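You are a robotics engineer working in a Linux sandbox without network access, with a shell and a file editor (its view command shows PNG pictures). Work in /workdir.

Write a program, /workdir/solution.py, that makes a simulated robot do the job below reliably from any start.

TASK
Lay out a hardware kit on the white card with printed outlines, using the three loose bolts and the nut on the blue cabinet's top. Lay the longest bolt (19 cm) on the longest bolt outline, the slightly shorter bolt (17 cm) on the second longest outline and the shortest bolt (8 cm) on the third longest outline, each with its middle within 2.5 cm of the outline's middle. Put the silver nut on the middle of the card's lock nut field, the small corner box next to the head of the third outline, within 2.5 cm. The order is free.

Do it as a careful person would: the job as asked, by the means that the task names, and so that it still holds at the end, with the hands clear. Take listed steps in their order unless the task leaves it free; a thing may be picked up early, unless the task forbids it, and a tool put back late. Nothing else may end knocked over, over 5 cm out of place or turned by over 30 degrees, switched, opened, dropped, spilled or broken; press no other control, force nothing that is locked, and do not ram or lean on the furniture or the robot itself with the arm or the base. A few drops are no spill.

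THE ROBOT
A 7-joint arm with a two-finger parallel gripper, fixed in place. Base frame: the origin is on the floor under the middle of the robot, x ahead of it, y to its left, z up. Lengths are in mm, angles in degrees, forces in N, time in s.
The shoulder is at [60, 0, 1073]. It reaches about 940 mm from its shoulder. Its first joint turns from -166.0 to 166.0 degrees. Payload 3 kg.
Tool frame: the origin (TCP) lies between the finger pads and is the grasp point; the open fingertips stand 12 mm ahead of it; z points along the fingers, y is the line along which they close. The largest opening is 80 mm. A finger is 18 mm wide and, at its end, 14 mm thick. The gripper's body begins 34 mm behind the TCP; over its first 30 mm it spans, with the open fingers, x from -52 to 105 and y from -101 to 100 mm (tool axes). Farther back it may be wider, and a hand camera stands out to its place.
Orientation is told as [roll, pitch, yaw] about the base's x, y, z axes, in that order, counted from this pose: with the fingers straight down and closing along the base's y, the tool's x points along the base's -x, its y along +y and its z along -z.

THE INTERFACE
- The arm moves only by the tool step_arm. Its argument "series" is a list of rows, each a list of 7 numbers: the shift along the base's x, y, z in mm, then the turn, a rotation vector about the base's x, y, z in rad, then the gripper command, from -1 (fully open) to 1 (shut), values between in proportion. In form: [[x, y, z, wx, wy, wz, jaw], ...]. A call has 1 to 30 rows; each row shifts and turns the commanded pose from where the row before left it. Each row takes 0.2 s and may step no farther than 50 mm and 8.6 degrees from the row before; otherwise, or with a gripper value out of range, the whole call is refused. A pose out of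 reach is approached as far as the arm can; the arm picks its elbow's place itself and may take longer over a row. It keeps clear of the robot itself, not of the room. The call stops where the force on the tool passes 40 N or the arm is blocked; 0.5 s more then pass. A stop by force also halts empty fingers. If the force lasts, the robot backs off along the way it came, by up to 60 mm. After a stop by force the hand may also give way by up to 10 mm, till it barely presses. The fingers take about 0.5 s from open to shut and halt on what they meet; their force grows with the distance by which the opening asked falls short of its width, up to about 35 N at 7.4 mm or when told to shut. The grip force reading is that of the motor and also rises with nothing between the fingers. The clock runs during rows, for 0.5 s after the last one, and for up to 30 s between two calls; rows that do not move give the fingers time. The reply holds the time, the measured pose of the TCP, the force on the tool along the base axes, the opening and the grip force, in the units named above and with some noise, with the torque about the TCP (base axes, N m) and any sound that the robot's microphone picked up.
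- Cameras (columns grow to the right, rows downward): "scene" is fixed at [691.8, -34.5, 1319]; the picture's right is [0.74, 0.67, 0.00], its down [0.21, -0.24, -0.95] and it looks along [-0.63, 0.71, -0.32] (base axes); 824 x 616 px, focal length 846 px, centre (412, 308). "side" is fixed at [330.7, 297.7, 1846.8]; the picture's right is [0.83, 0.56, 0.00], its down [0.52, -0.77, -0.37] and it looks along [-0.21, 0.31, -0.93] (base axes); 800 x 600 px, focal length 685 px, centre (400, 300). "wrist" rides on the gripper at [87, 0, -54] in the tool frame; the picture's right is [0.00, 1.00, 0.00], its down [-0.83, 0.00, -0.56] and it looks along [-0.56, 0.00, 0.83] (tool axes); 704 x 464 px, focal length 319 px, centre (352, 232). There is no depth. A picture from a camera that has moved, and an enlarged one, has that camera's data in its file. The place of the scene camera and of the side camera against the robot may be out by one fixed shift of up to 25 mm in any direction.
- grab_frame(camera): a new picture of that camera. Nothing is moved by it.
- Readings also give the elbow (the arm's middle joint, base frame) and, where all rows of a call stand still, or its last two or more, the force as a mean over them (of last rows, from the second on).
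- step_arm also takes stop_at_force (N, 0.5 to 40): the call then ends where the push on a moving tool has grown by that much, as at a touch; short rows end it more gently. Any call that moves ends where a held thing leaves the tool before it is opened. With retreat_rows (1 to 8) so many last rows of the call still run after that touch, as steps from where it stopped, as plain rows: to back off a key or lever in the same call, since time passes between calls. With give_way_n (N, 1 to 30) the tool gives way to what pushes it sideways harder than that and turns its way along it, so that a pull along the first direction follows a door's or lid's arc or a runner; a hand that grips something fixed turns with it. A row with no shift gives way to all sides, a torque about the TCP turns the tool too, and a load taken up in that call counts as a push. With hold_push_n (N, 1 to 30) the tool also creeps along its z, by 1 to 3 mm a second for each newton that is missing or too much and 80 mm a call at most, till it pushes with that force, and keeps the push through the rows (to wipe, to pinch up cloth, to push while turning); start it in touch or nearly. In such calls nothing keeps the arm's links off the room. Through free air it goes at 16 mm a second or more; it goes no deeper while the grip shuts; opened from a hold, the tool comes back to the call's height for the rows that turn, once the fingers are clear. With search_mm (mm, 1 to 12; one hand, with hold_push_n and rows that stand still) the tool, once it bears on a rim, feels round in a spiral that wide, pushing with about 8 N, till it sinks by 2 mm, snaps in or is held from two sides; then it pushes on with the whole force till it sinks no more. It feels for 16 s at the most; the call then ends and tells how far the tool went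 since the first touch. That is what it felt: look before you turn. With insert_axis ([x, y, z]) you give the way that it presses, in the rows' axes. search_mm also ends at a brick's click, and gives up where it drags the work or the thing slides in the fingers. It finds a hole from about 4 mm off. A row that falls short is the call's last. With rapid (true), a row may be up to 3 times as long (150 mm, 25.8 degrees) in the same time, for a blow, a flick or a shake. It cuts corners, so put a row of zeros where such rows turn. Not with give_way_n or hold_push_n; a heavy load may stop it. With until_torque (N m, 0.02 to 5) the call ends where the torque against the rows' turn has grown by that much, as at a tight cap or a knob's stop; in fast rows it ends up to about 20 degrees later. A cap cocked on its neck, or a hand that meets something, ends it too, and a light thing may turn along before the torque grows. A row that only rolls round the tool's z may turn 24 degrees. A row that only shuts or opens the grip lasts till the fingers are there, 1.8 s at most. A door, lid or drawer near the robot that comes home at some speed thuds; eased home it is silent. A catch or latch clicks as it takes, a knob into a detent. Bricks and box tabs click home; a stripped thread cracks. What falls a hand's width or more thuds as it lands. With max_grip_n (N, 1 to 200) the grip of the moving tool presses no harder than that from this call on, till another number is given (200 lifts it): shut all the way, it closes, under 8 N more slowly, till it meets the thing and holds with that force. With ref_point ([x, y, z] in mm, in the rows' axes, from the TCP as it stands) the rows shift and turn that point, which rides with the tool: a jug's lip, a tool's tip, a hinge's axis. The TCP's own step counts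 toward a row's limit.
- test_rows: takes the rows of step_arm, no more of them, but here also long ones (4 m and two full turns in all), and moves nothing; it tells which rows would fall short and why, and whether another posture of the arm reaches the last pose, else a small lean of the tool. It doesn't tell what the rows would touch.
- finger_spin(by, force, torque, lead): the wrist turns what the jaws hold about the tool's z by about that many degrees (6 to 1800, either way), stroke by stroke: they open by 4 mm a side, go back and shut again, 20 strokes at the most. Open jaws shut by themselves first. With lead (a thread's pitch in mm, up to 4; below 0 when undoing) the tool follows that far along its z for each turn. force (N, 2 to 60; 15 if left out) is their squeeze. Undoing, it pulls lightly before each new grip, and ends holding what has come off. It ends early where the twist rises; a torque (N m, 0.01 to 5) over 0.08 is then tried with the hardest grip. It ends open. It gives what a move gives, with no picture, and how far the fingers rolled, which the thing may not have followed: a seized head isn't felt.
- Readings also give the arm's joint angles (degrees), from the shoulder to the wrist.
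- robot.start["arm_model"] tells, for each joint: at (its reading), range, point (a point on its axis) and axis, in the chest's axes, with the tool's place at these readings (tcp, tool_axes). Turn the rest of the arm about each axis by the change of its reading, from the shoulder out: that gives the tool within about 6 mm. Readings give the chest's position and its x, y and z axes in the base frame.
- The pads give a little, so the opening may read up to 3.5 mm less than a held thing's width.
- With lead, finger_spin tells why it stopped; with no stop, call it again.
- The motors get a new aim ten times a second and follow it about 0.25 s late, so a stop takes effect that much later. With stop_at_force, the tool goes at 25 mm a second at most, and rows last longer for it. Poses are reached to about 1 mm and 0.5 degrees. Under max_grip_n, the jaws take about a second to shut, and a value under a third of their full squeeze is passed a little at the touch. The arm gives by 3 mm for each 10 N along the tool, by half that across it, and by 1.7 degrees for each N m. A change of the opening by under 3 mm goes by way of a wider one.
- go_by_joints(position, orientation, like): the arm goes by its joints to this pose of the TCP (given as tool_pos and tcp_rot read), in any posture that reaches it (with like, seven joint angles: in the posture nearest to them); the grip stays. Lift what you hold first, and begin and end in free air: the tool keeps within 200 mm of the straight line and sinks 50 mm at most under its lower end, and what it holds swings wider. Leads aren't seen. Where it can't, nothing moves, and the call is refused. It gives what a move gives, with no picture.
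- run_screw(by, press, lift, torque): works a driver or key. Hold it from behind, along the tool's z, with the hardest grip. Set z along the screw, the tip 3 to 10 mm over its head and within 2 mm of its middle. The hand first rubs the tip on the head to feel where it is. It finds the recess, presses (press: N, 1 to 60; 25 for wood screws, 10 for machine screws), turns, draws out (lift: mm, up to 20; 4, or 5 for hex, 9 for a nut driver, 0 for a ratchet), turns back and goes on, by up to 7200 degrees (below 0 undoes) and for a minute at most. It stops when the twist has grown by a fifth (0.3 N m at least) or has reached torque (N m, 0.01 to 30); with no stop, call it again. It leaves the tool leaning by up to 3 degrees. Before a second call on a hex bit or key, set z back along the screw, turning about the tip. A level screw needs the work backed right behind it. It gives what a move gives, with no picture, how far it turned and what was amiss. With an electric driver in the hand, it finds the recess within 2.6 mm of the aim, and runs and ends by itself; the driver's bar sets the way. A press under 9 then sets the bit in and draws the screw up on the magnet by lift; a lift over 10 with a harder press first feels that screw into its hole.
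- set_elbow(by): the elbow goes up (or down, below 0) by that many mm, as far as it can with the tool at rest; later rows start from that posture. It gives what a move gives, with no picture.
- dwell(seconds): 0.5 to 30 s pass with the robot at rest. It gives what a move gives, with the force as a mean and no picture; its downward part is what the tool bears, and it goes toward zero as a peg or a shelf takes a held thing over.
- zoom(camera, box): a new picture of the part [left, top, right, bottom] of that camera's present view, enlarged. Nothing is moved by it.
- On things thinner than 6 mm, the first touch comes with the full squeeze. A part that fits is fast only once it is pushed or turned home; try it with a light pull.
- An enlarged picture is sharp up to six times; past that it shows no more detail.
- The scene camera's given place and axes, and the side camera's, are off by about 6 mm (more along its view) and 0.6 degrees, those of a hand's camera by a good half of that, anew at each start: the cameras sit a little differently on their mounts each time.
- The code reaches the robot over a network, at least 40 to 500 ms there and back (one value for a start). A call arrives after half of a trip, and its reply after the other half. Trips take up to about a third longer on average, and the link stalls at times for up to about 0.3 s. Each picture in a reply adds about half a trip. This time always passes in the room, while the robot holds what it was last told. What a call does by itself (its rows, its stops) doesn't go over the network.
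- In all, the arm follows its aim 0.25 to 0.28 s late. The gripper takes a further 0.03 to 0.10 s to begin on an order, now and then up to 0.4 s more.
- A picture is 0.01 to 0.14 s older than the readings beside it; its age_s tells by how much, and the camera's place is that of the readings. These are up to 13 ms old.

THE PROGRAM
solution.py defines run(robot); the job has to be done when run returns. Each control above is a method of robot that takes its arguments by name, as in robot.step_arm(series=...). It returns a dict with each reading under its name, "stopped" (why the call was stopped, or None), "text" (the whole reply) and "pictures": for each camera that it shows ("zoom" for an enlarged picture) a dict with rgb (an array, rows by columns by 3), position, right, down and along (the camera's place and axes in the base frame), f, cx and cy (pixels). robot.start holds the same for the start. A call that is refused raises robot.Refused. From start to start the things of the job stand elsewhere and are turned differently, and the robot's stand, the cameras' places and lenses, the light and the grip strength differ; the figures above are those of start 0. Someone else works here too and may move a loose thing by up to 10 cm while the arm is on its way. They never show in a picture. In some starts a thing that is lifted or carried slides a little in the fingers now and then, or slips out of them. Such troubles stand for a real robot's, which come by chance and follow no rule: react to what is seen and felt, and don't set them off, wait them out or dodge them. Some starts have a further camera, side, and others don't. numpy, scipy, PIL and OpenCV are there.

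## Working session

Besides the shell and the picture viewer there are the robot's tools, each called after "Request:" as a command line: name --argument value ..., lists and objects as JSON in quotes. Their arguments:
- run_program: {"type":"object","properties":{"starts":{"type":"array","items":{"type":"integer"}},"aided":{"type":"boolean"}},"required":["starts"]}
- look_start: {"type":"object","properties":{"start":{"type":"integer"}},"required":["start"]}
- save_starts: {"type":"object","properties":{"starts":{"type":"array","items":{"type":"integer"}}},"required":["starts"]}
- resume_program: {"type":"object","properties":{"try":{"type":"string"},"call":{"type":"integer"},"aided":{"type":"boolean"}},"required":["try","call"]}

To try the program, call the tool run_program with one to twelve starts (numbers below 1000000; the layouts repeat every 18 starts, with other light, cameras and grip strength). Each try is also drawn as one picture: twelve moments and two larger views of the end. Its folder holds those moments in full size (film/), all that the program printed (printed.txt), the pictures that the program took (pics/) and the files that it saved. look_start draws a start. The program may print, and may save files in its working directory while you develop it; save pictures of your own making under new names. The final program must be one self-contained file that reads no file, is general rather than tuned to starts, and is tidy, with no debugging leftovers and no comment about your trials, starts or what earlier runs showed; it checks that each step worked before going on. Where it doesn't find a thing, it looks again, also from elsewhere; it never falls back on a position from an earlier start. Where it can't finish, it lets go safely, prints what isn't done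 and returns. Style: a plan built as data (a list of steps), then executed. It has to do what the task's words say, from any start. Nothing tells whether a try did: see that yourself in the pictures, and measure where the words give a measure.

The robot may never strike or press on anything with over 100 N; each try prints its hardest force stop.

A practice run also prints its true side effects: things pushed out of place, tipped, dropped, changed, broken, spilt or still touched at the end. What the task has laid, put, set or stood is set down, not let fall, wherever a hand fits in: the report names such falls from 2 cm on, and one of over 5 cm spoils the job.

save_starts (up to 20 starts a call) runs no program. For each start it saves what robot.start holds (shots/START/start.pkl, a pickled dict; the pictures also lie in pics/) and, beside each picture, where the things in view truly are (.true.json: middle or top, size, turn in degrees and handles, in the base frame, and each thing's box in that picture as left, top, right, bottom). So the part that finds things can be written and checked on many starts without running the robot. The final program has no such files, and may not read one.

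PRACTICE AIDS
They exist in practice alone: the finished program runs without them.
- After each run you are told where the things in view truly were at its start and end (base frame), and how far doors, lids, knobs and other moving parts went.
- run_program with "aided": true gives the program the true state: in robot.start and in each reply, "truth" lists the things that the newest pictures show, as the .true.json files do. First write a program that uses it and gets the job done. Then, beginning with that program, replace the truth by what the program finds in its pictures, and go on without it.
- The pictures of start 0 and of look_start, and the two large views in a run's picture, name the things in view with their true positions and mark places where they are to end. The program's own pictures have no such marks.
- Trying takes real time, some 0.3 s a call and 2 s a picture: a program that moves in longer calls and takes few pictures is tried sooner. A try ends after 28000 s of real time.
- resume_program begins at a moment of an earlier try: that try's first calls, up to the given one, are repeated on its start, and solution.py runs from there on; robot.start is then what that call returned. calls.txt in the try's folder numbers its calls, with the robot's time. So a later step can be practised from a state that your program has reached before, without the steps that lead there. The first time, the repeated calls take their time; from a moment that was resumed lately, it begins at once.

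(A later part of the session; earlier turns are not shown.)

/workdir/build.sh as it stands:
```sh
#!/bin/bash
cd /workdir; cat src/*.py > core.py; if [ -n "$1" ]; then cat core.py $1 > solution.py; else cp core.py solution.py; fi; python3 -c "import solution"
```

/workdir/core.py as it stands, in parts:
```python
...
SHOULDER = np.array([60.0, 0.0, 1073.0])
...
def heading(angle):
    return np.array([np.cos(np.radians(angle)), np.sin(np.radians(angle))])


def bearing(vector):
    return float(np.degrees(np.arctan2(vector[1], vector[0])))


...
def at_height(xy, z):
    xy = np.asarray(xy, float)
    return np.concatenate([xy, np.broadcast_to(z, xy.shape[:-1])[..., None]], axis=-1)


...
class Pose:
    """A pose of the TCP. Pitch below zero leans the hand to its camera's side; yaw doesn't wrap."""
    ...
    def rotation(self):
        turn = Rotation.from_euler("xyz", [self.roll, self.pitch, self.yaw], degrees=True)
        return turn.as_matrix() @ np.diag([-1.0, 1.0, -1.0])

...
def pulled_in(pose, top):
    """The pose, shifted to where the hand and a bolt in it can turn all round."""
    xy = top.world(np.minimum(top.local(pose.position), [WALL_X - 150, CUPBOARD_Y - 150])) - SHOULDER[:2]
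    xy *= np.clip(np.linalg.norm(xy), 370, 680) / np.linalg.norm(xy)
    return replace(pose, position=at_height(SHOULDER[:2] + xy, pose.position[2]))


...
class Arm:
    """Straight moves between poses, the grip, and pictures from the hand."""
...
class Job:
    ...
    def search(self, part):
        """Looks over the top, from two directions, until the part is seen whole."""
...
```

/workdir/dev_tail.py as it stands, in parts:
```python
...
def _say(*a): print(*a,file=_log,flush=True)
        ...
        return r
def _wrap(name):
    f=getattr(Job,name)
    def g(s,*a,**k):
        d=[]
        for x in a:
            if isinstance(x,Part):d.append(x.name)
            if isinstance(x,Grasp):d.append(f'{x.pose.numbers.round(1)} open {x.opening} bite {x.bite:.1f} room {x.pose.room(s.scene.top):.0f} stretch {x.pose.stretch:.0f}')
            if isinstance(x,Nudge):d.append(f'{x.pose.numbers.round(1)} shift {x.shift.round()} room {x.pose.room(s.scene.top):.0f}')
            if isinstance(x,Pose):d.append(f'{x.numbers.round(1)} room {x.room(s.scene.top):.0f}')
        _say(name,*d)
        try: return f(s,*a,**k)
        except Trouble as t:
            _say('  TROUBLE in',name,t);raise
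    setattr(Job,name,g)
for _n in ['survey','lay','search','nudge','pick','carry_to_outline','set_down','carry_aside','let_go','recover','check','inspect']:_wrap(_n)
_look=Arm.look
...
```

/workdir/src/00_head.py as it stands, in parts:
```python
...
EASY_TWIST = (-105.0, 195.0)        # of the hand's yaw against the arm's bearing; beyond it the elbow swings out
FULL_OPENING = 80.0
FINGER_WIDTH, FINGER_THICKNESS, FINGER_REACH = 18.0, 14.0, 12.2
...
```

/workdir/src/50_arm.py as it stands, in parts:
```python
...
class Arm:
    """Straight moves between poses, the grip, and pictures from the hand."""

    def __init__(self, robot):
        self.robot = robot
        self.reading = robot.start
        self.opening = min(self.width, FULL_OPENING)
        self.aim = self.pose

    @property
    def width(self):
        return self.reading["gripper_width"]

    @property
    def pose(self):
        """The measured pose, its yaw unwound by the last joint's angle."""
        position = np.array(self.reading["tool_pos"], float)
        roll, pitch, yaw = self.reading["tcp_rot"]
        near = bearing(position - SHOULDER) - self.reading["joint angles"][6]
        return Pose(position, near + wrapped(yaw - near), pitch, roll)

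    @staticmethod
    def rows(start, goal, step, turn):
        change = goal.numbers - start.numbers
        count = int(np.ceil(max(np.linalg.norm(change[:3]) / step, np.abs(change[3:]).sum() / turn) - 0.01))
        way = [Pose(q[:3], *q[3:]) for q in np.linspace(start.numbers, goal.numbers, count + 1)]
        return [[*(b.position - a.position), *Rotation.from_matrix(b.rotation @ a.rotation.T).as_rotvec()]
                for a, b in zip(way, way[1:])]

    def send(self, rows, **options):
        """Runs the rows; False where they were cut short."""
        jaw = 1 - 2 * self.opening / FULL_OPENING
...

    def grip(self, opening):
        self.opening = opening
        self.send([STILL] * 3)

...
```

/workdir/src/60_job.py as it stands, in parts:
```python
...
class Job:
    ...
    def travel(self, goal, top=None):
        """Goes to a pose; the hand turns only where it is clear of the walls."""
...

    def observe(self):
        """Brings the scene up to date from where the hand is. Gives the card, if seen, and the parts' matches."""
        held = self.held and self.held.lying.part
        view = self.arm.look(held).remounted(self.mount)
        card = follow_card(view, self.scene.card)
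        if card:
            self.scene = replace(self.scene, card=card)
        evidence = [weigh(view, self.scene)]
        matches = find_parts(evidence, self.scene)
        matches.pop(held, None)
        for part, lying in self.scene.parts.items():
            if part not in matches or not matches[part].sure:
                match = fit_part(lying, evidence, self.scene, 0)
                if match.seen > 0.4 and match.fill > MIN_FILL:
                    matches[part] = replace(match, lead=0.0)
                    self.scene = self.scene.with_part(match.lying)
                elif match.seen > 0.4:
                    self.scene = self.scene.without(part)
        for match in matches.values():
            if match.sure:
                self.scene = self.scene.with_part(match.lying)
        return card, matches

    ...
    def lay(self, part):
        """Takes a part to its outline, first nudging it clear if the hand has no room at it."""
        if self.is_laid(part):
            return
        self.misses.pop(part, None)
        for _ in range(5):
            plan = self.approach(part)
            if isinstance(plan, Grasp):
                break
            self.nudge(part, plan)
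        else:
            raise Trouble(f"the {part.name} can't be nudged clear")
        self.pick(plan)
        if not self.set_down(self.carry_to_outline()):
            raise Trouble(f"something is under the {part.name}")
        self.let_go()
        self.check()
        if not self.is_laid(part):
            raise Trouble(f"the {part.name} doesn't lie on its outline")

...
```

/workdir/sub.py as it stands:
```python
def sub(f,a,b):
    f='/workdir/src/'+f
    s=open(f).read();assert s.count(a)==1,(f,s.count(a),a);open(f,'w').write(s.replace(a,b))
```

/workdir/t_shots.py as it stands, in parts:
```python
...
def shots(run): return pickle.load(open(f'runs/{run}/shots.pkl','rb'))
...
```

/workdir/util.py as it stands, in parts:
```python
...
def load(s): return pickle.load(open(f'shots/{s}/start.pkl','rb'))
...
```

Request:
resume_program --try "011_start51" --call 50

```text
start 51: the program ran to its end; ended at 132 s after 5 calls; force stops 0; side effects: none; picture: runs/012_start51/film.png
truly, at the start (base frame, mm): counted extra long bolt middle [621.0, 440.0, 968.0], turned 0.0 degrees; next card extra long bolt field top [685.0, 249.0, 963.0], turned -90.0 degrees; counted long bolt middle [557.0, -46.0, 968.0], turned 0.0 degrees; next card long bolt field top [644.0, 260.0, 963.0], turned -90.0 degrees; spare medium bolt middle [740.0, 292.0, 967.0], turned 90.0 degrees; next card medium bolt field top [604.0, 300.0, 963.0], turned -90.0 degrees; counted lock nut middle [776.0, 132.0, 966.0], turned -171.0 degrees; next card lock nut field top [559.0, 321.0, 963.0], turned -90.0 degrees; next kit card middle [620.0, 245.0, 961.0], turned -90.0 degrees; top parts cabinet drawer middle [566.0, 200.0, 863.0], slid to 0.0 (shut 0.0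, open 375.0)
truly, at the end (base frame, mm): counted extra long bolt middle [687.0, 244.0, 970.0], turned -90.0 degrees; next card extra long bolt field top [685.0, 249.0, 963.0], turned -90.0 degrees; counted long bolt middle [643.0, 259.0, 970.0], turned -90.0 degrees; next card long bolt field top [644.0, 260.0, 963.0], turned -90.0 degrees; spare medium bolt middle [740.0, 292.0, 967.0], turned 90.0 degrees; next card medium bolt field top [604.0, 300.0, 963.0], turned -90.0 degrees; counted lock nut middle [776.0, 132.0, 966.0], turned -171.0 degrees; next card lock nut field top [559.0, 321.0, 963.0], turned -90.0 degrees; next kit card middle [620.0, 245.0, 961.0], turned -90.0 degrees; top parts cabinet drawer middle [566.0, 200.0, 863.0], slid to 0.0 (shut 0.0, open 375.0); second parts cabinet drawer middle [566.0, 200.0, 755.0], slid to 0.0 (shut 0.0, open 375.0); third parts cabinet drawer middle [566.0, 200.0, 647.0], slid to 0.0 (shut 0.0, open 375.0)
truly, parts that move: top parts cabinet drawer slides from 0 (shut) to 375 (open) mm: 0 at the start, 0 to 0 on the way, 0 at the end; second parts cabinet drawer slides from 0 (shut) to 375 (open) mm: 0 at the start, 0 to 0 on the way, 0 at the end; third parts cabinet drawer slides from 0 (shut) to 375 (open) mm: 0 at the start, 0 to 0 on the way, 0 at the end; right store cupboard door turns from 0 (shut) to 105 (open) degrees: 0 at the start, 0 to 0 on the way, 0 at the end; fourth parts cabinet drawer slides from 0 (shut) to 375 (open) mm: 0 at the start, 0 to 0 on the way, 0 at the end
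start [ 5.8020e+02  2.4490e+02  1.1799e+03 -0.0000e+00  6.5000e+00  1.0000e-01] [144, -14, -112, 93, -10, 87, 33] [191.5, 0.3, 1370.5] 121.7
{'stopped': None, 'text': 'would fall short: row 13 (row 13: joint 1, 7 at its end (1 is at the shoulder); short by 14.0 mm and 7.0 degrees; another posture of the arm reaches the last pose)', 'would fall short': 'row 13 (row 13: joint 1, 7 at its end (1 is at the shoulder); short by 14.0 mm and 7.0 degrees; another posture of the arm reaches the last pose)'}
time: 126.7
tool_pos: [580.0, 245.1, 1179.7]
tcp_rot: [-0.1, 6.3, 0.0]
ft_force: [-0.7, 0.2, -0.4]
torque: [-0.03, -0.03, -0.02]
gripper_width: 80.1
grasp_force: 0.0
joint angles: [29.8, 6.1, -5.8, 93.7, 3.1, 86.1, 23.7]
elbow: [163.4, 52.3, 1378.7]
chest position: [0.1, -0.1, 1073.0]
chest axes: [[1.0, 0.0, 0.0], [0.0, 1.0, 0.0], [0.0, 0.0, 1.0]]
reset [ 5.8000e+02  2.4510e+02  1.1797e+03 -0.0000e+00  6.3000e+00 -1.0000e-01] [30, 6, -6, 94, 3, 86, 24] [163.4, 52.3, 1378.7] 126.7
{'stopped': None, 'text': 'every row is in reach', 'every row is in reach': ''}
goal [ 6.8140e+02  2.6320e+02  1.0178e+03 -9.0000e+01  0.0000e+00  3.0000e-01] [31, 25, -9, 92, 4, 63, 110] [245.1, 91.0, 1324.8] 130.7
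goal2 [ 7.4170e+02  2.9350e+02  1.0174e+03 -9.0000e+01  0.0000e+00  2.0000e-01] [29, 39, -8, 69, 5, 72, 111] [296.1, 117.6, 1266.2] 132.2
```

```bash
cd /workdir && cat > t_fk.py <<'EOF'
import pickle,numpy as np
from scipy.spatial.transform import Rotation as R
M=pickle.load(open('shots/0/start.pkl','rb'))['arm_model']
def fk(q):
    p=np.array(M['tcp']);A=np.array(M['tool_axes']).T
    for i in range(6,-1,-1):
        r=R.from_rotvec(np.radians(q[i]-M['at'][i])*np.array(M['axis'][i])).as_matrix();c=np.array(M['point'][i])
        p=c+r@(p-c);A=r@A
    return p+[0,0,1073],A
if __name__=='__main__':
    for a,b in [([144,-14,-112,93,-10,87,33],[30,6,-6,94,3,86,24])]:
        a,b=np.array(a,float),np.array(b,float)
        for s in np.linspace(0,1,9):
            p,A=fk(a+(b-a)*s);print(p.round(),A[:,2].round(2))
EOF
python t_fk.py
python - <<'EOF'
import re,glob,numpy as np
for f in sorted(glob.glob('/workdir/runs/01[01]_*/dev.txt')):
    o=[]
    for l in open(f):
        m=re.match(r'\s+step \S+ \d+ \S*\s*\[(.*?)\] \[(.*?)\].* j7 (\S+)',l)
        if m:
            p=eval(m[1]);r=eval(m[2]);j=float(m[3])
            o.append((np.degrees(np.arctan2(p[1],p[0]-60))-r[2]-j+180)%360-180)
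    o=np.array(o);print(f[14:25],o[:6].round(),'max',np.abs(o).max().round(),'last',o[-1].round(), 'reach',open(f).read().count('reach'))
EOF
```

```text
[ 580.  246. 1184.] [-0.1  -0.   -0.99]
[ 574.  238. 1219.] [-0.05  0.03 -1.  ]
[ 567.  235. 1245.] [-0.01  0.04 -1.  ]
[ 561.  235. 1259.] [ 0.02  0.03 -1.  ]
[ 558.  239. 1260.] [ 0.03  0.02 -1.  ]
[ 560.  244. 1250.] [ 0.02 -0.   -1.  ]
[ 564.  247. 1231.] [-0.01 -0.02 -1.  ]
[ 571.  247. 1206.] [-0.05 -0.02 -1.  ]
[ 579.  244. 1179.] [-0.11 -0.   -0.99]
010_start20 [-7.  1. -7.  7. -7.  8.] max 35.0 last -8.0 reach 0
010_start26 [-1.  1. -2.  9.  3. -0.] max 9.0 last -1.0 reach 0
010_start28 [-0.  1. -2. 12. -0.  1.] max 14.0 last -8.0 reach 0
010_start31 [ 2.  3.  1. 13.  3. -2.] max 13.0 last -3.0 reach 0
010_start32 [ 1. -6.  1.  8.  5. -7.] max 9.0 last -1.0 reach 0
010_start33 [-1.  3. -2.  9.  5.  0.] max 16.0 last 4.0 reach 0
010_start34 [-4.  1. -4.  9. -4.  5.] max 19.0 last -15.0 reach 0
010_start35 [ 5. -3.  3. 15.  8. -4.] max 15.0 last 1.0 reach 0
011_start36 [-1.  1. -4. 10.  2.  9.] max 14.0 last -3.0 reach 0
011_start37 [ 3. -2.  3. 12.  6. -5.] max 12.0 last 1.0 reach 0
011_start40 [  4.  -2.   3.  13.   6. -11.] max 20.0 last 0.0 reach 0
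011_start41 [ 4.  4.  0. 17. -0. -0.] max 17.0 last 4.0 reach 0
011_start43 [-1.  0. -2.  9.  3.  0.] max 18.0 last -9.0 reach 0
011_start45 [ 0. -1. -0.  9.  5. -2.] max 9.0 last 0.0 reach 0
011_start47 [ 1.  1. -0.  9.  6. -4.] max 12.0 last 1.0 reach 0
011_start48 [-0. -1.  0.  7.  4. -3.] max 17.0 last 2.0 reach 0
011_start50 [-0.  0.  0.  8.  5.  0.] max 8.0 last 1.0 reach 0
011_start51 [ 0.  8. -6. 10.  4.  9.] max 40.0 last -14.0 reach 26
```

```bash
cd /workdir && cat > probe_tail.py <<'EOF'

def run(robot):
    arm=Arm(robot)
    arm.opening=80
    p=arm.pose
    b=bearing(p.position-SHOULDER)
    j=list(arm.reading['joint angles'])
    like=[b,0,0,j[3],0,j[5],b-p.yaw]
    r=robot.go_by_joints(position=arm.reading['tool_pos'],orientation=arm.reading['tcp_rot'],like=[float(a) for a in like])
    arm.reading=r;arm.aim=arm.pose;print(r['joint angles'])
    for r in (300,380,450,520,600,680,740,770):
      for pitch in (0,-15,15):
        o=''
        for tw in (-112,-120,-127,-135,202,210,217,225):
            goal=Pose(at_height(SHOULDER[:2]+r*heading(25),973.),25.+tw,pitch)
            mid=Pose(at_height(SHOULDER[:2]+np.clip(r,370,680)*heading(25),1018.),25.+tw,pitch)
            rows=[[float(v) for v in (*q,-1)] for q in arm.rows(arm.aim,mid,100,25)+arm.rows(mid,goal,100,25)]
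            t=robot.test_rows(series=rows)
            o+=f" {tw}:{'X' if 'would fall short' in t else 'ok'}({goal.stretch:.0f})"
        print(r,pitch,o)
EOF
./build.sh probe_tail.py
cat > t_fk2.py <<'EOF'
from t_fk import *
from scipy.optimize import least_squares
from core import Pose,heading,at_height,SHOULDER
def ik(P,q0,j1=None):
    def res(q):
        p,A=fk(q);o=[*(p-P.position),*(R.from_matrix(A@P.rotation.T).as_rotvec()*300)]
        return o+([(q[0]-j1)*3] if j1 is not None else [q[2]*3])
    s=least_squares(res,q0);return s.x,s.cost
for r in (370,450,520,600,680):
  for tw in (0,90):
    P=Pose(at_height(SHOULDER[:2]+r*heading(25),1180.),25.+tw,6.)
    b,_=ik(P,[25,5,0,90,0,90,-tw])
    o=''
    for d in (-175,-135,-100,-70,70,100,135):
        best=None
        for s2 in (-20,20):
            a,c=ik(P,[25+d,s2,-d,90,0,90,-tw],25+d)
            if c<1 and abs(a[1])<60 and (best is None or abs(a[1])<abs(best[1])):best=a
        if best is None: o+=f' {d}:-';continue
        D=np.array([fk(best+(b-best)*s)[0]-P.position for s in np.linspace(0,1,15)])
        o+=f' {d}:j2={best[1]:.0f} side{np.linalg.norm(D[:,:2],axis=1).max():.0f} dn{D[:,2].min():.0f}'
    print(r,tw,b[1].round(),o)
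EOF
python t_fk2.py
```

```text
370 0 -30.0  -175:j2=30 side18 dn-202 -135:j2=38 side31 dn-206 -100:- -70:j2=-54 side26 dn-0 70:j2=-54 side26 dn-0 100:- 135:j2=38 side31 dn-206
370 90 -34.0  -175:j2=34 side22 dn-227 -135:j2=42 side36 dn-227 -100:- -70:- 70:j2=-56 side25 dn0 100:- 135:j2=45 side39 dn-235
450 0 -16.0  -175:j2=16 side13 dn-129 -135:j2=21 side16 dn-136 -100:j2=43 side44 dn-178 -70:j2=-34 side17 dn0 70:j2=-34 side17 dn-0 100:j2=43 side44 dn-178 135:j2=21 side16 dn-136
450 90 -20.0  -175:j2=20 side13 dn-159 -135:j2=25 side19 dn-163 -100:j2=46 side52 dn-199 -70:j2=-42 side24 dn0 70:j2=-37 side18 dn-0 100:j2=53 side64 dn-218 135:j2=27 side20 dn-170
520 0 -4.0  -175:j2=4 side6 dn-35 -135:j2=5 side7 dn-37 -100:j2=15 side11 dn-66 -70:j2=-10 side4 dn-0 70:j2=-10 side4 dn-0 100:j2=15 side12 dn-67 135:j2=5 side7 dn-37
520 90 -8.0  -175:j2=8 side10 dn-70 -135:j2=10 side10 dn-73 -100:j2=24 side19 dn-109 -70:j2=-20 side10 dn-0 70:j2=-17 side7 dn-0 100:j2=29 side23 dn-127 135:j2=11 side10 dn-76
600 0 11.0  -175:j2=-11 side32 dn-0 -135:j2=-17 side39 dn0 -100:- -70:- 70:- 100:- 135:j2=-17 side39 dn0
600 90 7.0  -175:j2=-7 side17 dn-0 -135:j2=-10 side20 dn-0 -100:- -70:- 70:j2=30 side20 dn-76 100:- 135:j2=-11 side21 dn0
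680 0 31.0  -175:j2=-31 side151 dn-0 -135:- -100:- -70:- 70:- 100:- 135:-
680 90 24.0  -175:j2=-24 side103 dn0 -135:j2=-43 side143 dn-0 -100:- -70:- 70:- 100:- 135:-
```

Request:
resume_program --try "011_start51" --call 50

```text
start 51: the program ran to its end; ended at 195 s after 193 calls; force stops 0; side effects: none; picture: runs/013_start51/film.png
truly, at the start (base frame, mm): counted extra long bolt middle [621.0, 440.0, 968.0], turned 0.0 degrees; next card extra long bolt field top [685.0, 249.0, 963.0], turned -90.0 degrees; counted long bolt middle [557.0, -46.0, 968.0], turned 0.0 degrees; next card long bolt field top [644.0, 260.0, 963.0], turned -90.0 degrees; spare medium bolt middle [740.0, 292.0, 967.0], turned 90.0 degrees; next card medium bolt field top [604.0, 300.0, 963.0], turned -90.0 degrees; counted lock nut middle [776.0, 132.0, 966.0], turned -171.0 degrees; next card lock nut field top [559.0, 321.0, 963.0], turned -90.0 degrees; next kit card middle [620.0, 245.0, 961.0], turned -90.0 degrees; top parts cabinet drawer middle [566.0, 200.0, 863.0], slid to 0.0 (shut 0.0, open 375.0)
truly, at the end (base frame, mm): counted extra long bolt middle [687.0, 244.0, 970.0], turned -90.0 degrees; next card extra long bolt field top [685.0, 249.0, 963.0], turned -90.0 degrees; counted long bolt middle [643.0, 259.0, 970.0], turned -90.0 degrees; next card long bolt field top [644.0, 260.0, 963.0], turned -90.0 degrees; spare medium bolt middle [740.0, 292.0, 967.0], turned 90.0 degrees; next card medium bolt field top [604.0, 300.0, 963.0], turned -90.0 degrees; counted lock nut middle [776.0, 132.0, 966.0], turned -171.0 degrees; next card lock nut field top [559.0, 321.0, 963.0], turned -90.0 degrees; next kit card middle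 [620.0, 245.0, 961.0], turned -90.0 degrees; top parts cabinet drawer middle [566.0, 200.0, 863.0], slid to 0.0 (shut 0.0, open 375.0); second parts cabinet drawer middle [566.0, 200.0, 755.0], slid to 0.0 (shut 0.0, open 375.0)
truly, parts that move: top parts cabinet drawer slides from 0 (shut) to 375 (open) mm: 0 at the start, 0 to 0 on the way, 0 at the end; second parts cabinet drawer slides from 0 (shut) to 375 (open) mm: 0 at the start, 0 to 0 on the way, 0 at the end
:ok(237) 225:ok(237)
300 -15  -112:ok(261) -120:ok(268) -127:ok(274) -135:ok(280) 202:ok(291) 210:ok(288) 217:ok(285) 225:ok(280)
300 15  -112:ok(218) -120:ok(210) -127:ok(204) -135:ok(198) 202:ok(184) 210:ok(188) 217:ok(192) 225:ok(198)
380 0  -112:ok(311) -120:ok(311) -127:ok(311) -135:ok(311) 202:ok(311) 210:ok(311) 217:ok(311) 225:ok(311)
380 -15  -112:ok(335) -120:ok(342) -127:ok(347) -135:ok(353) 202:ok(366) 210:ok(362) 217:ok(358) 225:ok(353)
380 15  -112:ok(291) -120:ok(284) -127:ok(278) -135:ok(271) 202:ok(258) 210:ok(262) 217:ok(266) 225:ok(271)
450 0  -112:ok(377) -120:ok(377) -127:ok(377) -135:ok(377) 202:ok(377) 210:ok(377) 217:ok(377) 225:ok(377)
450 -15  -112:ok(401) -120:ok(408) -127:ok(414) -135:ok(420) 202:ok(432) 210:ok(429) 217:ok(425) 225:ok(420)
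450 15  -112:ok(357) -120:ok(350) -127:ok(344) -135:ok(338) 202:ok(325) 210:ok(329) 217:ok(333) 225:ok(338)
520 0  -112:ok(445) -120:ok(445) -127:ok(445) -135:ok(445) 202:ok(445) 210:ok(445) 217:ok(445) 225:ok(445)
520 -15  -112:ok(468) -120:ok(475) -127:ok(481) -135:ok(487) 202:ok(500) 210:ok(496) 217:ok(492) 225:ok(487)
520 15  -112:ok(425) -120:ok(418) -127:ok(412) -135:ok(406) 202:ok(393) 210:ok(397) 217:ok(401) 225:ok(406)
600 0  -112:ok(523) -120:ok(523) -127:ok(523) -135:ok(523) 202:ok(523) 210:ok(523) 217:ok(523) 225:ok(523)
600 -15  -112:ok(546) -120:ok(553) -127:ok(559) -135:ok(565) 202:ok(577) 210:ok(574) 217:ok(570) 225:ok(565)
600 15  -112:ok(503) -120:ok(496) -127:ok(490) -135:ok(484) 202:ok(472) 210:ok(475) 217:ok(479) 225:ok(484)
680 0  -112:ok(602) -120:ok(602) -127:ok(602) -135:ok(602) 202:ok(602) 210:ok(602) 217:ok(602) 225:ok(602)
680 -15  -112:ok(624) -120:ok(631) -127:ok(637) -135:ok(643) 202:ok(656) 210:ok(652) 217:ok(648) 225:ok(643)
680 15  -112:ok(582) -120:ok(574) -127:ok(569) -135:ok(563) 202:ok(551) 210:ok(554) 217:ok(558) 225:ok(563)
740 0  -112:ok(661) -120:ok(661) -127:ok(661) -135:ok(661) 202:ok(661) 210:ok(661) 217:ok(661) 225:ok(661)
740 -15  -112:ok(683) -120:ok(690) -127:ok(696) -135:ok(702) 202:ok(715) 210:ok(711) 217:ok(707) 225:ok(702)
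740 15  -112:ok(641) -120:ok(634) -127:ok(628) -135:ok(622) 202:ok(610) 210:ok(614) 217:ok(617) 225:ok(622)
770 0  -112:ok(690) -120:ok(690) -127:ok(690) -135:ok(690) 202:ok(690) 210:ok(690) 217:ok(690) 225:ok(690)
770 -15  -112:ok(713) -120:ok(720) -127:X(726) -135:X(732) 202:X(744) 210:X(741) 217:X(737) 225:X(732)
770 15  -112:ok(670) -120:ok(663) -127:ok(658) -135:ok(652) 202:ok(640) 210:ok(643) 217:ok(647) 225:ok(652)
```

```bash
cd /workdir && ls runs | tail -4 && cat runs/013_start51/printed.txt | head -8 && git status 2>/dev/null | head -3; grep -n "untangle\|go_by_joints" src/*.py; cat > t_fk2.py <<'EOF'
from t_fk import *
from scipy.optimize import least_squares
from core import Pose,heading,at_height,SHOULDER
def ik(P,q0,j1=None):
    def res(q):
        p,A=fk(q);o=[*(p-P.position),*(R.from_matrix(A@P.rotation.T).as_rotvec()*300)]
        return o+([(q[0]-j1)*3] if j1 is not None else [q[2]*3])
    s=least_squares(res,q0);return s.x,s.cost
for r in (520,540,560,580):
  for z in (1180,1240):
    P=Pose(at_height(SHOULDER[:2]+r*heading(25),float(z)),25.,0.)
    b,_=ik(P,[25,5,0,90,0,90,0])
    o=''
    for d in (-175,-135,-100,-70,70,100,135):
        best=None
        for s2 in (-20,20):
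            a,c=ik(P,[25+d,s2,-d,90,0,90,0],25+d)
            if c<1 and abs(a[1])<60 and (best is None or abs(a[1])<abs(best[1])):best=a
        if best is None: o+=f' {d}:-';continue
        D=np.array([fk(best+(b-best)*s)[0]-P.position for s in np.linspace(0,1,15)])
        o+=f' {d}:j2={best[1]:.0f} side{np.linalg.norm(D[:,:2],axis=1).max():.0f} dn{D[:,2].min():.0f}'
    print(r,z,b[1].round(),o)
EOF
python t_fk2.py
```

```text
011_start50
011_start51
012_start51
013_start51
[28.8, 6.3, -4.7, 93.4, 3.0, 86.3, 23.7]
300 0  -112:ok(237) -120:ok(237) -127:ok(237) -135:ok(237) 202:ok(237) 210:ok(237) 217:ok(237) 225:ok(237)
300 -15  -112:ok(261) -120:ok(268) -127:ok(274) -135:ok(280) 202:ok(291) 210:ok(288) 217:ok(285) 225:ok(280)
300 15  -112:ok(218) -120:ok(210) -127:ok(204) -135:ok(198) 202:ok(184) 210:ok(188) 217:ok(192) 225:ok(198)
380 0  -112:ok(311) -120:ok(311) -127:ok(311) -135:ok(311) 202:ok(311) 210:ok(311) 217:ok(311) 225:ok(311)
380 -15  -112:ok(335) -120:ok(342) -127:ok(347) -135:ok(353) 202:ok(366) 210:ok(362) 217:ok(358) 225:ok(353)
380 15  -112:ok(291) -120:ok(284) -127:ok(278) -135:ok(271) 202:ok(258) 210:ok(262) 217:ok(266) 225:ok(271)
450 0  -112:ok(377) -120:ok(377) -127:ok(377) -135:ok(377) 202:ok(377) 210:ok(377) 217:ok(377) 225:ok(377)
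520 1180 -8.0  -175:j2=8 side10 dn-71 -135:j2=11 side10 dn-75 -100:j2=26 side21 dn-118 -70:j2=-18 side9 dn0 70:j2=-18 side9 dn0 100:j2=26 side21 dn-118 135:j2=11 side10 dn-75
520 1240 -7.0  -175:j2=7 side17 dn-66 -135:j2=10 side18 dn-70 -100:j2=23 side29 dn-108 -70:j2=-17 side11 dn-0 70:j2=-17 side11 dn-0 100:j2=23 side29 dn-108 135:j2=10 side18 dn-70
540 1180 -4.0  -175:j2=4 side6 dn-39 -135:j2=6 side7 dn-42 -100:j2=17 side12 dn-75 -70:j2=-11 side5 dn-0 70:j2=-11 side5 dn-0 100:j2=17 side12 dn-75 135:j2=6 side7 dn-42
540 1240 -4.0  -175:j2=4 side9 dn-33 -135:j2=5 side10 dn-36 -100:j2=14 side18 dn-63 -70:j2=-9 side6 dn0 70:j2=-9 side6 dn0 100:j2=14 side18 dn-63 135:j2=5 side10 dn-36
560 1180 -1.0  -175:j2=1 side1 dn-6 -135:j2=1 side1 dn-6 -100:j2=3 side3 dn-13 -70:j2=-2 side1 dn-0 70:j2=-2 side1 dn-0 100:j2=3 side3 dn-14 135:j2=1 side1 dn-6
560 1240 0.0  -175:j2=-0 side1 dn-0 -135:j2=-0 side1 dn-0 -100:j2=-1 side2 dn-0 -70:j2=1 side0 dn-1 70:j2=1 side0 dn-1 100:j2=-1 side2 dn-0 135:j2=-0 side1 dn-0
580 1180 3.0  -175:j2=-3 side7 dn-0 -135:j2=-4 side8 dn-0 -100:- -70:j2=10 side5 dn-24 70:j2=10 side5 dn-24 100:- 135:j2=-4 side7 dn-0
580 1240 4.0  -175:j2=-4 side13 dn-0 -135:j2=-6 side15 dn-0 -100:- -70:j2=17 side12 dn-40 70:j2=17 side12 dn-40 100:- 135:j2=-6 side15 dn-0
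```

```bash
cd /workdir && python - <<'EOF'
from sub import sub
sub('00_head.py','''FULL_OPENING = 80.0''','''UPRIGHT = (565.0, 150.0)            # the hand's reach and height from the shoulder with the upper arm upright
FULL_OPENING = 80.0''')
sub('50_arm.py','''    def grip(self, opening):''','''    @property
    def wound_up(self):
        """Whether the first joint has wandered from the arm's bearing towards its stop."""
        return abs(self.reading["joint angles"][0] - bearing(self.pose.position - SHOULDER)) > 60

    def unwind(self):
        """Turns the first joint back to the arm's bearing; the hand ends where it was."""
        pose, joints = self.pose, self.reading["joint angles"]
        like = [bearing(pose.position - SHOULDER), 0.0, 0.0, joints[3], 0.0, joints[5], -pose.twist]
        with suppress(self.robot.Refused):
            self.reading = self.robot.go_by_joints(position=self.reading["tool_pos"],
                                                   orientation=self.reading["tcp_rot"], like=like)
        self.aim = self.pose

    def grip(self, opening):''')
sub('60_job.py','''    def observe(self):''','''    def unwind(self):
        """Gives the arm its full range back, at a place where that hardly moves the hand."""
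        outwards = bearing(self.scene.top.xy - SHOULDER[:2])
        upright = Pose(SHOULDER + at_height(UPRIGHT[0] * heading(outwards), UPRIGHT[1]), outwards)
        self.travel(pulled_in(upright, self.scene.top))
        self.arm.unwind()

    def observe(self):''')
sub('60_job.py','''        self.misses.pop(part, None)
''','''        self.misses.pop(part, None)
        if self.arm.wound_up:
            self.unwind()
''')
s=open('dev_tail.py').read()
s=s.replace("def _wrap(name):","""    def go_by_joints(s,**k):
        r=s.r.go_by_joints(**k);_say('    joints',r['time'],r['tool_pos'],r['tcp_rot'],r['joint angles'],r['stopped']);return r
def _wrap(name):""").replace("'inspect']","'inspect','unwind']")
open('dev_tail.py','w').write(s)
EOF
./build.sh dev_tail.py
cat > t_dist.py <<'EOF'
import pickle,sys,glob,numpy as np
for f in sorted(sum([glob.glob(f'runs/{a}*/shots.pkl') for a in sys.argv[1:]],[])):
    S=pickle.load(open(f,'rb'));st=int(f.split('start')[1].split('/')[0])
    import json
    T0={}
    for g in glob.glob(f'shots/{st%18}/pics/*.true.json'):
        d=json.load(open(g));d=d if isinstance(d,list) else d.get('things',d)
        for t in d:
            if 'centre' in t: T0[t['name']]=(np.array(t['centre']),0)
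    last=dict(T0);o=''
    for s in S:
        for t in s['truth'] or []:
            if 'centre' not in t or 'field' in t['name'] or 'drawer' in t['name']: continue
            c=np.array(t['centre'])
            if t['name'] in last:
                d=np.linalg.norm(c-last[t['name']][0])
                if d>6 and not s['held'] and (s['time']<45 or d<105): o+=f" [{t['name'][-12:]} {d:.0f}mm t{last[t['name']][1]}-{s['time']}]"
            last[t['name']]=(c,s['time'])
    print(f[5:-10],o)
EOF
python t_dist.py 009 010 011
```

```text
009_start1  [ra long bolt 35mm t58.1-74.8] [ed long bolt 37mm t100.3-117.2] [ medium bolt 17mm t123.4-140.0] [ medium bolt 35mm t171.4-188.9] [ted lock nut 34mm t210.5-225.6]
009_start12  [ra long bolt 37mm t56.9-74.0] [ed long bolt 35mm t98.0-115.7] [ medium bolt 19mm t122.0-140.6] [ medium bolt 36mm t172.5-189.4] [ted lock nut 35mm t212.5-227.7]
009_start4  [ra long bolt 31mm t60.9-80.7] [ed long bolt 30mm t106.4-126.8] [ medium bolt 36mm t159.0-177.6] [ted lock nut 34mm t265.6-281.4]
009_start5  [ra long bolt 36mm t60.2-79.0] [ed long bolt 37mm t108.1-127.2] [ medium bolt 36mm t161.1-179.5] [ted lock nut 35mm t203.6-220.3]
009_start6  [ra long bolt 35mm t54.6-71.8] [ed long bolt 35mm t98.2-114.7] [ medium bolt 35mm t146.4-163.7] [ted lock nut 35mm t185.2-199.9]
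009_start9  [ra long bolt 36mm t57.4-75.2] [ed long bolt 35mm t101.9-120.4] [ medium bolt 36mm t155.4-173.5] [ted lock nut 36mm t196.1-211.2]
010_start20  [ra long bolt 35mm t54.6-70.9] [ed long bolt 34mm t96.3-114.0] [ medium bolt 34mm t145.5-164.1] [ted lock nut 36mm t188.9-205.5]
010_start26  [ra long bolt 35mm t50.9-66.8] [ed long bolt 36mm t90.3-107.1] [ medium bolt 35mm t135.7-153.2] [ted lock nut 36mm t175.0-190.2]
010_start28  [ra long bolt 36mm t51.5-67.1] [ed long bolt 37mm t94.4-110.6] [ medium bolt 35mm t142.6-160.2] [ted lock nut 37mm t183.1-197.9]
010_start31  [ra long bolt 35mm t50.5-66.5] [ed long bolt 35mm t90.5-107.9] [ medium bolt 36mm t136.6-154.2] [ted lock nut 35mm t176.8-191.1]
010_start32  [ra long bolt 37mm t55.2-71.8] [ra long bolt 9mm t78.2-112.5] [ext kit card 8mm t78.2-112.5] [ medium bolt 26mm t120.7-156.0] [ted lock nut 34mm t180.2-195.1] [ed long bolt 36mm t219.0-236.8] [ medium bolt 36mm t268.7-286.4]
010_start33  [ra long bolt 36mm t50.3-67.1] [ed long bolt 35mm t93.9-112.1] [ medium bolt 37mm t146.5-164.4] [ted lock nut 34mm t187.9-203.6]
010_start34  [ra long bolt 36mm t53.3-70.4] [ed long bolt 36mm t96.3-114.4] [ medium bolt 33mm t146.0-163.5] [ted lock nut 35mm t190.5-207.0]
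010_start35  [ra long bolt 35mm t51.7-67.6] [ed long bolt 35mm t95.8-112.7] [ medium bolt 36mm t146.7-164.3] [ted lock nut 35mm t187.6-203.2]
011_start36  [ra long bolt 23mm t34.4-52.6] [ra long bolt 36mm t78.3-94.5] [ed long bolt 36mm t121.5-137.8] [ medium bolt 36mm t165.6-182.4] [ted lock nut 34mm t204.7-219.9]
011_start37  [ra long bolt 35mm t58.3-77.3] [ed long bolt 34mm t103.0-121.6] [ medium bolt 18mm t128.9-147.5] [ medium bolt 35mm t179.0-198.3] [ted lock nut 34mm t222.4-241.1]
011_start40  [ra long bolt 35mm t52.6-69.5] [ed long bolt 36mm t94.3-111.5] [ medium bolt 36mm t142.5-160.1] [ted lock nut 36mm t183.5-198.7]
011_start41  [ra long bolt 36mm t55.7-74.3] [ed long bolt 35mm t102.2-121.4] [ medium bolt 37mm t154.9-173.7] [ted lock nut 35mm t197.9-215.2]
011_start43  [ra long bolt 23mm t39.8-60.0] [ra long bolt 35mm t83.6-102.9] [ed long bolt 35mm t128.9-147.4] [ medium bolt 35mm t176.2-195.2] [ted lock nut 35mm t219.1-236.7]
011_start45  [ra long bolt 35mm t58.5-78.4] [ed long bolt 34mm t106.6-128.0] [ medium bolt 36mm t165.9-186.0] [ted lock nut 35mm t212.7-229.6]
011_start47  [ra long bolt 35mm t53.6-71.1] [ed long bolt 34mm t96.1-114.2] [ medium bolt 21mm t127.6-144.9] [ medium bolt 35mm t174.3-192.0] [ted lock nut 35mm t216.0-230.8]
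011_start48  [ra long bolt 36mm t57.0-77.3] [ed long bolt 36mm t101.6-121.8] [ medium bolt 18mm t129.4-148.9] [ medium bolt 35mm t184.3-203.5] [ted lock nut 35mm t229.1-245.5]
011_start50  [ra long bolt 37mm t55.1-74.6] [ed long bolt 34mm t103.4-122.1] [ medium bolt 36mm t155.6-174.7] [ted lock nut 36mm t199.9-216.8]
011_start51  [ra long bolt 36mm t56.2-76.3] [ed long bolt 36mm t104.5-124.0] [ted lock nut 35mm t228.1-246.1]
```

Request:
run_program --starts '[51,69]' --aided true

```text
start 51: the program ran to its end; ended at 211 s after 93 calls; force stops 0; side effects: none; picture: runs/014_start51/film.png
truly, at the start (base frame, mm): counted extra long bolt middle [621.0, 440.0, 968.0], turned 0.0 degrees; next card extra long bolt field top [685.0, 249.0, 963.0], turned -90.0 degrees; counted long bolt middle [557.0, -46.0, 968.0], turned 0.0 degrees; next card long bolt field top [644.0, 260.0, 963.0], turned -90.0 degrees; spare medium bolt middle [740.0, 292.0, 967.0], turned 90.0 degrees; next card medium bolt field top [604.0, 300.0, 963.0], turned -90.0 degrees; counted lock nut middle [776.0, 132.0, 966.0], turned -171.0 degrees; next card lock nut field top [559.0, 321.0, 963.0], turned -90.0 degrees; next kit card middle [620.0, 245.0, 961.0], turned -90.0 degrees; top parts cabinet drawer middle [566.0, 200.0, 863.0], slid to 0.0 (shut 0.0, open 375.0)
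truly, at the end (base frame, mm): counted extra long bolt middle [686.0, 242.0, 970.0], turned -91.0 degrees; next card extra long bolt field top [685.0, 249.0, 963.0], turned -90.0 degrees; counted long bolt middle [644.0, 257.0, 970.0], turned -90.0 degrees; next card long bolt field top [644.0, 261.0, 963.0], turned -90.0 degrees; spare medium bolt middle [605.0, 299.0, 969.0], turned -90.0 degrees; next card medium bolt field top [604.0, 300.0, 963.0], turned -90.0 degrees; counted lock nut middle [558.0, 324.0, 969.0], turned -165.0 degrees; next card lock nut field top [559.0, 322.0, 963.0], turned -90.0 degrees; next kit card middle [620.0, 245.0, 961.0], turned -90.0 degrees; top parts cabinet drawer middle [566.0, 200.0, 863.0], slid to 0.0 (shut 0.0, open 375.0); second parts cabinet drawer middle [566.0, 200.0, 755.0], slid to 0.0 (shut 0.0, open 375.0)
truly, parts that move: top parts cabinet drawer slides from 0 (shut) to 375 (open) mm: 0 at the start, 0 to 0 on the way, 0 at the end; second parts cabinet drawer slides from 0 (shut) to 375 (open) mm: 0 at the start, 0 to 0 on the way, 0 at the end; third parts cabinet drawer slides from 0 (shut) to 375 (open) mm: 0 at the start, 0 to 0 on the way, 0 at the end; right store cupboard door turns from 0 (shut) to 105 (open) degrees: 0 at the start, 0 to 0 on the way, 0 at the end; fourth parts cabinet drawer slides from 0 (shut) to 375 (open) mm: 0 at the start, 0 to 0 on the way, 0 at the end
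done: the longest bolt lies on its outline, 8 mm off
done: the second longest bolt lies on its outline, 4 mm off
done: the shortest bolt lies on its outline, 2 mm off
done: the lock nut lies on its outline, 1 mm off

start 69: the program ran to its end; ended at 208 s after 93 calls; force stops 0; side effects: none; picture: runs/014_start69/film.png
truly, at the start (base frame, mm): counted extra long bolt middle [621.0, 440.0, 968.0], turned 0.0 degrees; next card extra long bolt field top [685.0, 249.0, 963.0], turned -90.0 degrees; counted long bolt middle [557.0, -46.0, 968.0], turned 0.0 degrees; next card long bolt field top [644.0, 260.0, 963.0], turned -90.0 degrees; spare medium bolt middle [740.0, 292.0, 967.0], turned 90.0 degrees; next card medium bolt field top [604.0, 300.0, 963.0], turned -90.0 degrees; counted lock nut middle [776.0, 132.0, 966.0], turned -171.0 degrees; next card lock nut field top [559.0, 321.0, 963.0], turned -90.0 degrees
truly, at the end (base frame, mm): counted extra long bolt middle [685.0, 244.0, 970.0], turned -90.0 degrees; next card extra long bolt field top [685.0, 249.0, 963.0], turned -90.0 degrees; counted long bolt middle [643.0, 257.0, 970.0], turned -90.0 degrees; next card long bolt field top [644.0, 260.0, 963.0], turned -90.0 degrees; spare medium bolt middle [603.0, 300.0, 969.0], turned -90.0 degrees; next card medium bolt field top [604.0, 300.0, 963.0], turned -90.0 degrees; counted lock nut middle [558.0, 322.0, 969.0], turned -166.0 degrees; next card lock nut field top [559.0, 321.0, 963.0], turned -90.0 degrees; next kit card middle [620.0, 245.0, 961.0], turned -90.0 degrees; top parts cabinet drawer middle [566.0, 200.0, 863.0], slid to 0.0 (shut 0.0, open 375.0); second parts cabinet drawer middle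 [566.0, 200.0, 755.0], slid to 0.0 (shut 0.0, open 375.0)
truly, parts that move: top parts cabinet drawer slides from 0 (shut) to 375 (open) mm: 0 at the start, 0 to 0 on the way, 0 at the end; second parts cabinet drawer slides from 0 (shut) to 375 (open) mm: 0 at the start, 0 to 0 on the way, 0 at the end; third parts cabinet drawer slides from 0 (shut) to 375 (open) mm: 0 at the start, 0 to 0 on the way, 0 at the end; right store cupboard door turns from 0 (shut) to 105 (open) degrees: 0 at the start, 0 to 0 on the way, 0 at the end; fourth parts cabinet drawer slides from 0 (shut) to 375 (open) mm: 0 at the start, 0 to 0 on the way, 0 at the end
done: the longest bolt lies on its outline, 5 mm off
done: the second longest bolt lies on its outline, 3 mm off
done: the shortest bolt lies on its outline, 1 mm off
done: the lock nut lies on its outline, 1 mm off
```

```bash
cd /workdir && grep -v "^    step" runs/014_start51/dev.txt | cut -c1-200 | head -60; python - <<'EOF'
import re,glob
for f in sorted(glob.glob('runs/01[014]_*/dev.txt')):
    L=[l for l in open(f) if not l.startswith('    ')];cur=None;o=''
    for i,l in enumerate(L):
        if l.startswith('lay '):cur=l[4:8]
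        if l.startswith('pick') :
            m=re.search(cur+r' (\S+) f(\S+) s(\S+)',L[i-1])
            o+=f' {cur}:{m[1]}/s{m[3]}' if m else ' ?'
    print(f[5:-8],o)
EOF
```

```text
survey
lay longest bolt
  obs#5 1.1s card  | long e-5.5,-0.3,-0 f0.95 s0.84
pick [608.9 439.7 973.  180.    0.    0. ] open 26.0 bite 7.1 room 80 stretch 625
carry_to_outline
  obs#6 1.4s card [-0.2 -0.6] | shor e1.6,0.1,1 f0.92 s0.74
set_down [685.3 254.8 975.3  89.6   0.    0. ] room 114
let_go
check
  obs#7 2.8s card [-0.1 -0.3] | long e0.9,-1.0,-0 f0.80 s1.00 SURE | seco e-0.4,-0.9,1 f0.97 s0.60 | shor e-1.5,-0.6,4 f0.97 s1.00 SURE | lock e-1.9,2.2,-0 f0.94 s0.92
lay second longest bolt
unwind
    joints 77.4 [596.5, 175.0, 1224.1] [-0.4, 0.2, 18.4] [44.9, 0.9, -27.0, 95.0, 0.0, 84.4, -0.4] None
  obs#8 0.8s card  | long e290.4,-117.4,91 f0.99 s0.82 | seco e-2.3,-0.3,-0 f0.98 s0.91
pick [548.8 -46.3 973.  180.    0.    0. ] open 26.0 bite 7.1 room 246 stretch 417
carry_to_outline
  obs#9 1.3s card [ 0.  -0.2] | shor e0.9,0.1,3 f0.92 s0.64 | long e-1.0,-0.6,0 f0.91 s0.65
set_down [643.6 266.1 975.4  90.2   0.    0. ] room 156
let_go
check
  obs#10 2.1s card [-0.   0.2] | long e0.0,-1.1,-0 f0.83 s1.00 SURE | shor e-1.4,-0.4,3 f0.97 s1.00 SURE | seco e0.6,-0.8,-1 f0.89 s1.00 SURE | lock e-2.5,2.6,-0 f0.94 s0.92
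lay shortest bolt
  obs#11 1.8s card [-0.1  0.5] | long e1.4,0.5,1 f0.93 s0.56 | seco e1.2,0.9,1 f0.95 s0.59 | shor e-1.7,0.1,-0 f0.96 s1.00 SURE
pick [740.3 287.5 975.  -90.2   0.   -3. ] open 24.0 bite 4.1 room 49 stretch 670
carry_to_outline
  obs#12 1.4s card [ 1.  -0.2] | seco e-0.4,0.0,-0 f0.95 s0.64 | long e0.5,-0.8,-1 f0.90 s0.63
set_down [604.1 303.  977.7  90.    0.   -3. ] room 198
let_go
check
  obs#13 1.8s card [ 0.2 -0.1] | seco e0.5,-0.6,-1 f0.90 s1.00 SURE | shor e0.6,-0.4,-1 f0.85 s1.00 SURE | long e0.6,-0.9,-0 f0.83 s1.00 SURE | lock e-2.2,2.2,-0 f0.93 s0.90
lay lock nut
  obs#14 0.8s card  | seco e25.4,41.0,-0 f0.91 s0.34 | lock e-1.3,0.4,-0 f0.95 s1.00 SURE
pick [777.3 131.8 973.   15.    0.    0. ] open 36.0 bite 5.5 room 66 stretch 650
carry_to_outline
  obs#15 1.3s card [ 0.2 -0.1] | shor e0.0,-0.3,-5 f0.87 s0.38
set_down [559.  321.1 975.6  15.    0.    0. ] room 191
let_go
check
  obs#16 2.5s card [-0.2 -0.2] | seco e0.4,-1.0,-1 f0.87 s1.00 SURE | shor e0.7,-0.6,-1 f0.85 s1.00 SURE | long e0.5,-1.3,-0 f0.79 s1.00 SURE | lock e0.9,1.8,-0 f0.78 s1.00 SURE
inspect
check
  obs#17 2.6s card [0.  0.3] | seco e0.3,-0.9,-0 f0.90 s1.00 SURE | shor e0.4,-0.6,-1 f0.87 s1.00 SURE | long e0.3,-1.1,-0 f0.80 s1.00 SURE | lock e0.8,1.7,-0 f0.83 s1.00 SURE
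010_start20  long:e0.8,0.3,0/s0.84 seco:e0.6,1.2,-0/s0.94 shor:e0.5,-1.1,-0/s1.00 lock:e0.3,-2.2,0/s1.00
010_start26  long:e0.5,-0.7,0/s0.86 seco:e0.7,-0.2,-0/s0.89 shor:e0.6,-0.0,-0/s1.00 lock:e2.5,0.6,0/s1.00
010_start28  long:e0.4,0.2,0/s0.88 seco:e0.5,0.3,0/s0.93 shor:e0.3,-0.3,0/s1.00 lock:e-2.1,0.5,-0/s1.00
010_start31  long:e1.5,-0.2,-0/s0.77 seco:e1.6,0.4,0/s0.83 shor:e1.0,-0.8,0/s1.00 lock:e1.5,1.8,-0/s1.00
010_start32  long:e-1.1,0.3,0/s0.77 seco:e-0.2,0.4,-0/s0.86 shor:e-1.9,-0.1,-0/s1.00 lock:e2.1,-1.7,0/s1.00 seco:e-2.7,-0.9,-0/s0.84 shor:e-3.2,-0.4,0/s1.00
010_start33  long:e-5.0,-0.4,-0/s0.77 seco:e-1.6,-0.3,-0/s0.85 shor:e-1.3,-0.4,-1/s1.00 lock:e-1.8,-0.0,-0/s1.00
010_start34  long:e1.2,-0.3,0/s0.80 seco:e1.0,-0.0,0/s0.87 shor:e0.4,0.3,0/s1.00 lock:e-0.6,-1.8,0/s1.00
010_start35  long:e-5.7,-0.5,-0/s0.79 seco:e0.4,0.0,-0/s0.85 shor:e1.0,-0.6,0/s1.00 lock:e2.0,-1.2,0/s1.00
011_start36  long:e-6.5,-0.2,-0/s0.82 seco:e-0.4,-0.1,-0/s0.93 shor:e-0.2,-0.0,-0/s1.00 lock:e-1.3,-1.4,0/s1.00
011_start37  long:e0.7,-0.5,-0/s0.82 seco:e0.8,0.3,-0/s0.90 shor:e1.1,-0.2,0/s1.00 lock:e1.0,-1.1,0/s1.00
011_start40  long:e0.7,-0.5,0/s0.92 seco:e0.4,-0.1,0/s0.98 shor:e0.1,0.0,0/s1.00 lock:e2.3,-0.3,0/s1.00
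011_start41  long:e-3.0,-0.4,0/s0.80 seco:e0.2,-0.5,-0/s0.91 shor:e-2.1,0.6,-0/s1.00 lock:e-1.4,0.9,-0/s1.00
011_start43  long:e0.5,-0.7,0/s0.84 seco:e1.3,-0.1,0/s0.91 shor:e0.2,-0.4,0/s1.00 lock:e-1.0,-1.2,-0/s1.00
011_start45  long:e0.8,0.2,-0/s0.78 seco:e0.3,0.2,-0/s0.88 shor:e-1.4,0.4,-0/s1.00 lock:e-1.2,-2.3,0/s1.00
011_start47  long:e1.8,-0.2,0/s0.84 seco:e1.1,-0.3,0/s0.91 shor:e1.2,-0.3,0/s1.00 lock:e0.8,2.8,-0/s1.00
011_start48  long:e1.0,-0.0,0/s0.81 seco:e1.0,-0.1,-0/s0.90 shor:e0.6,-0.4,-0/s1.00 lock:e-2.5,0.5,-0/s1.00
011_start50  long:e-0.1,-0.3,-0/s0.82 seco:e0.4,-0.2,-0/s0.94 shor:e-1.6,-0.1,-0/s1.00 lock:e1.2,-1.9,0/s1.00
011_start51  long:e-5.4,-0.3,-0/s0.84 seco:e0.0,-0.4,0/s0.90 lock:e-1.5,0.4,-0/s1.00
014_start51  long:e-5.5,-0.3,-0/s0.84 seco:e-2.3,-0.3,-0/s0.91 shor:e-1.7,0.1,-0/s1.00 lock:e-1.3,0.4,-0/s1.00
014_start69  long:e-6.1,-0.6,-0/s0.79 seco:e-2.6,-0.5,-0/s0.89 shor:e-1.0,-0.7,-0/s1.00 lock:e-1.9,-0.9,-0/s1.00
```

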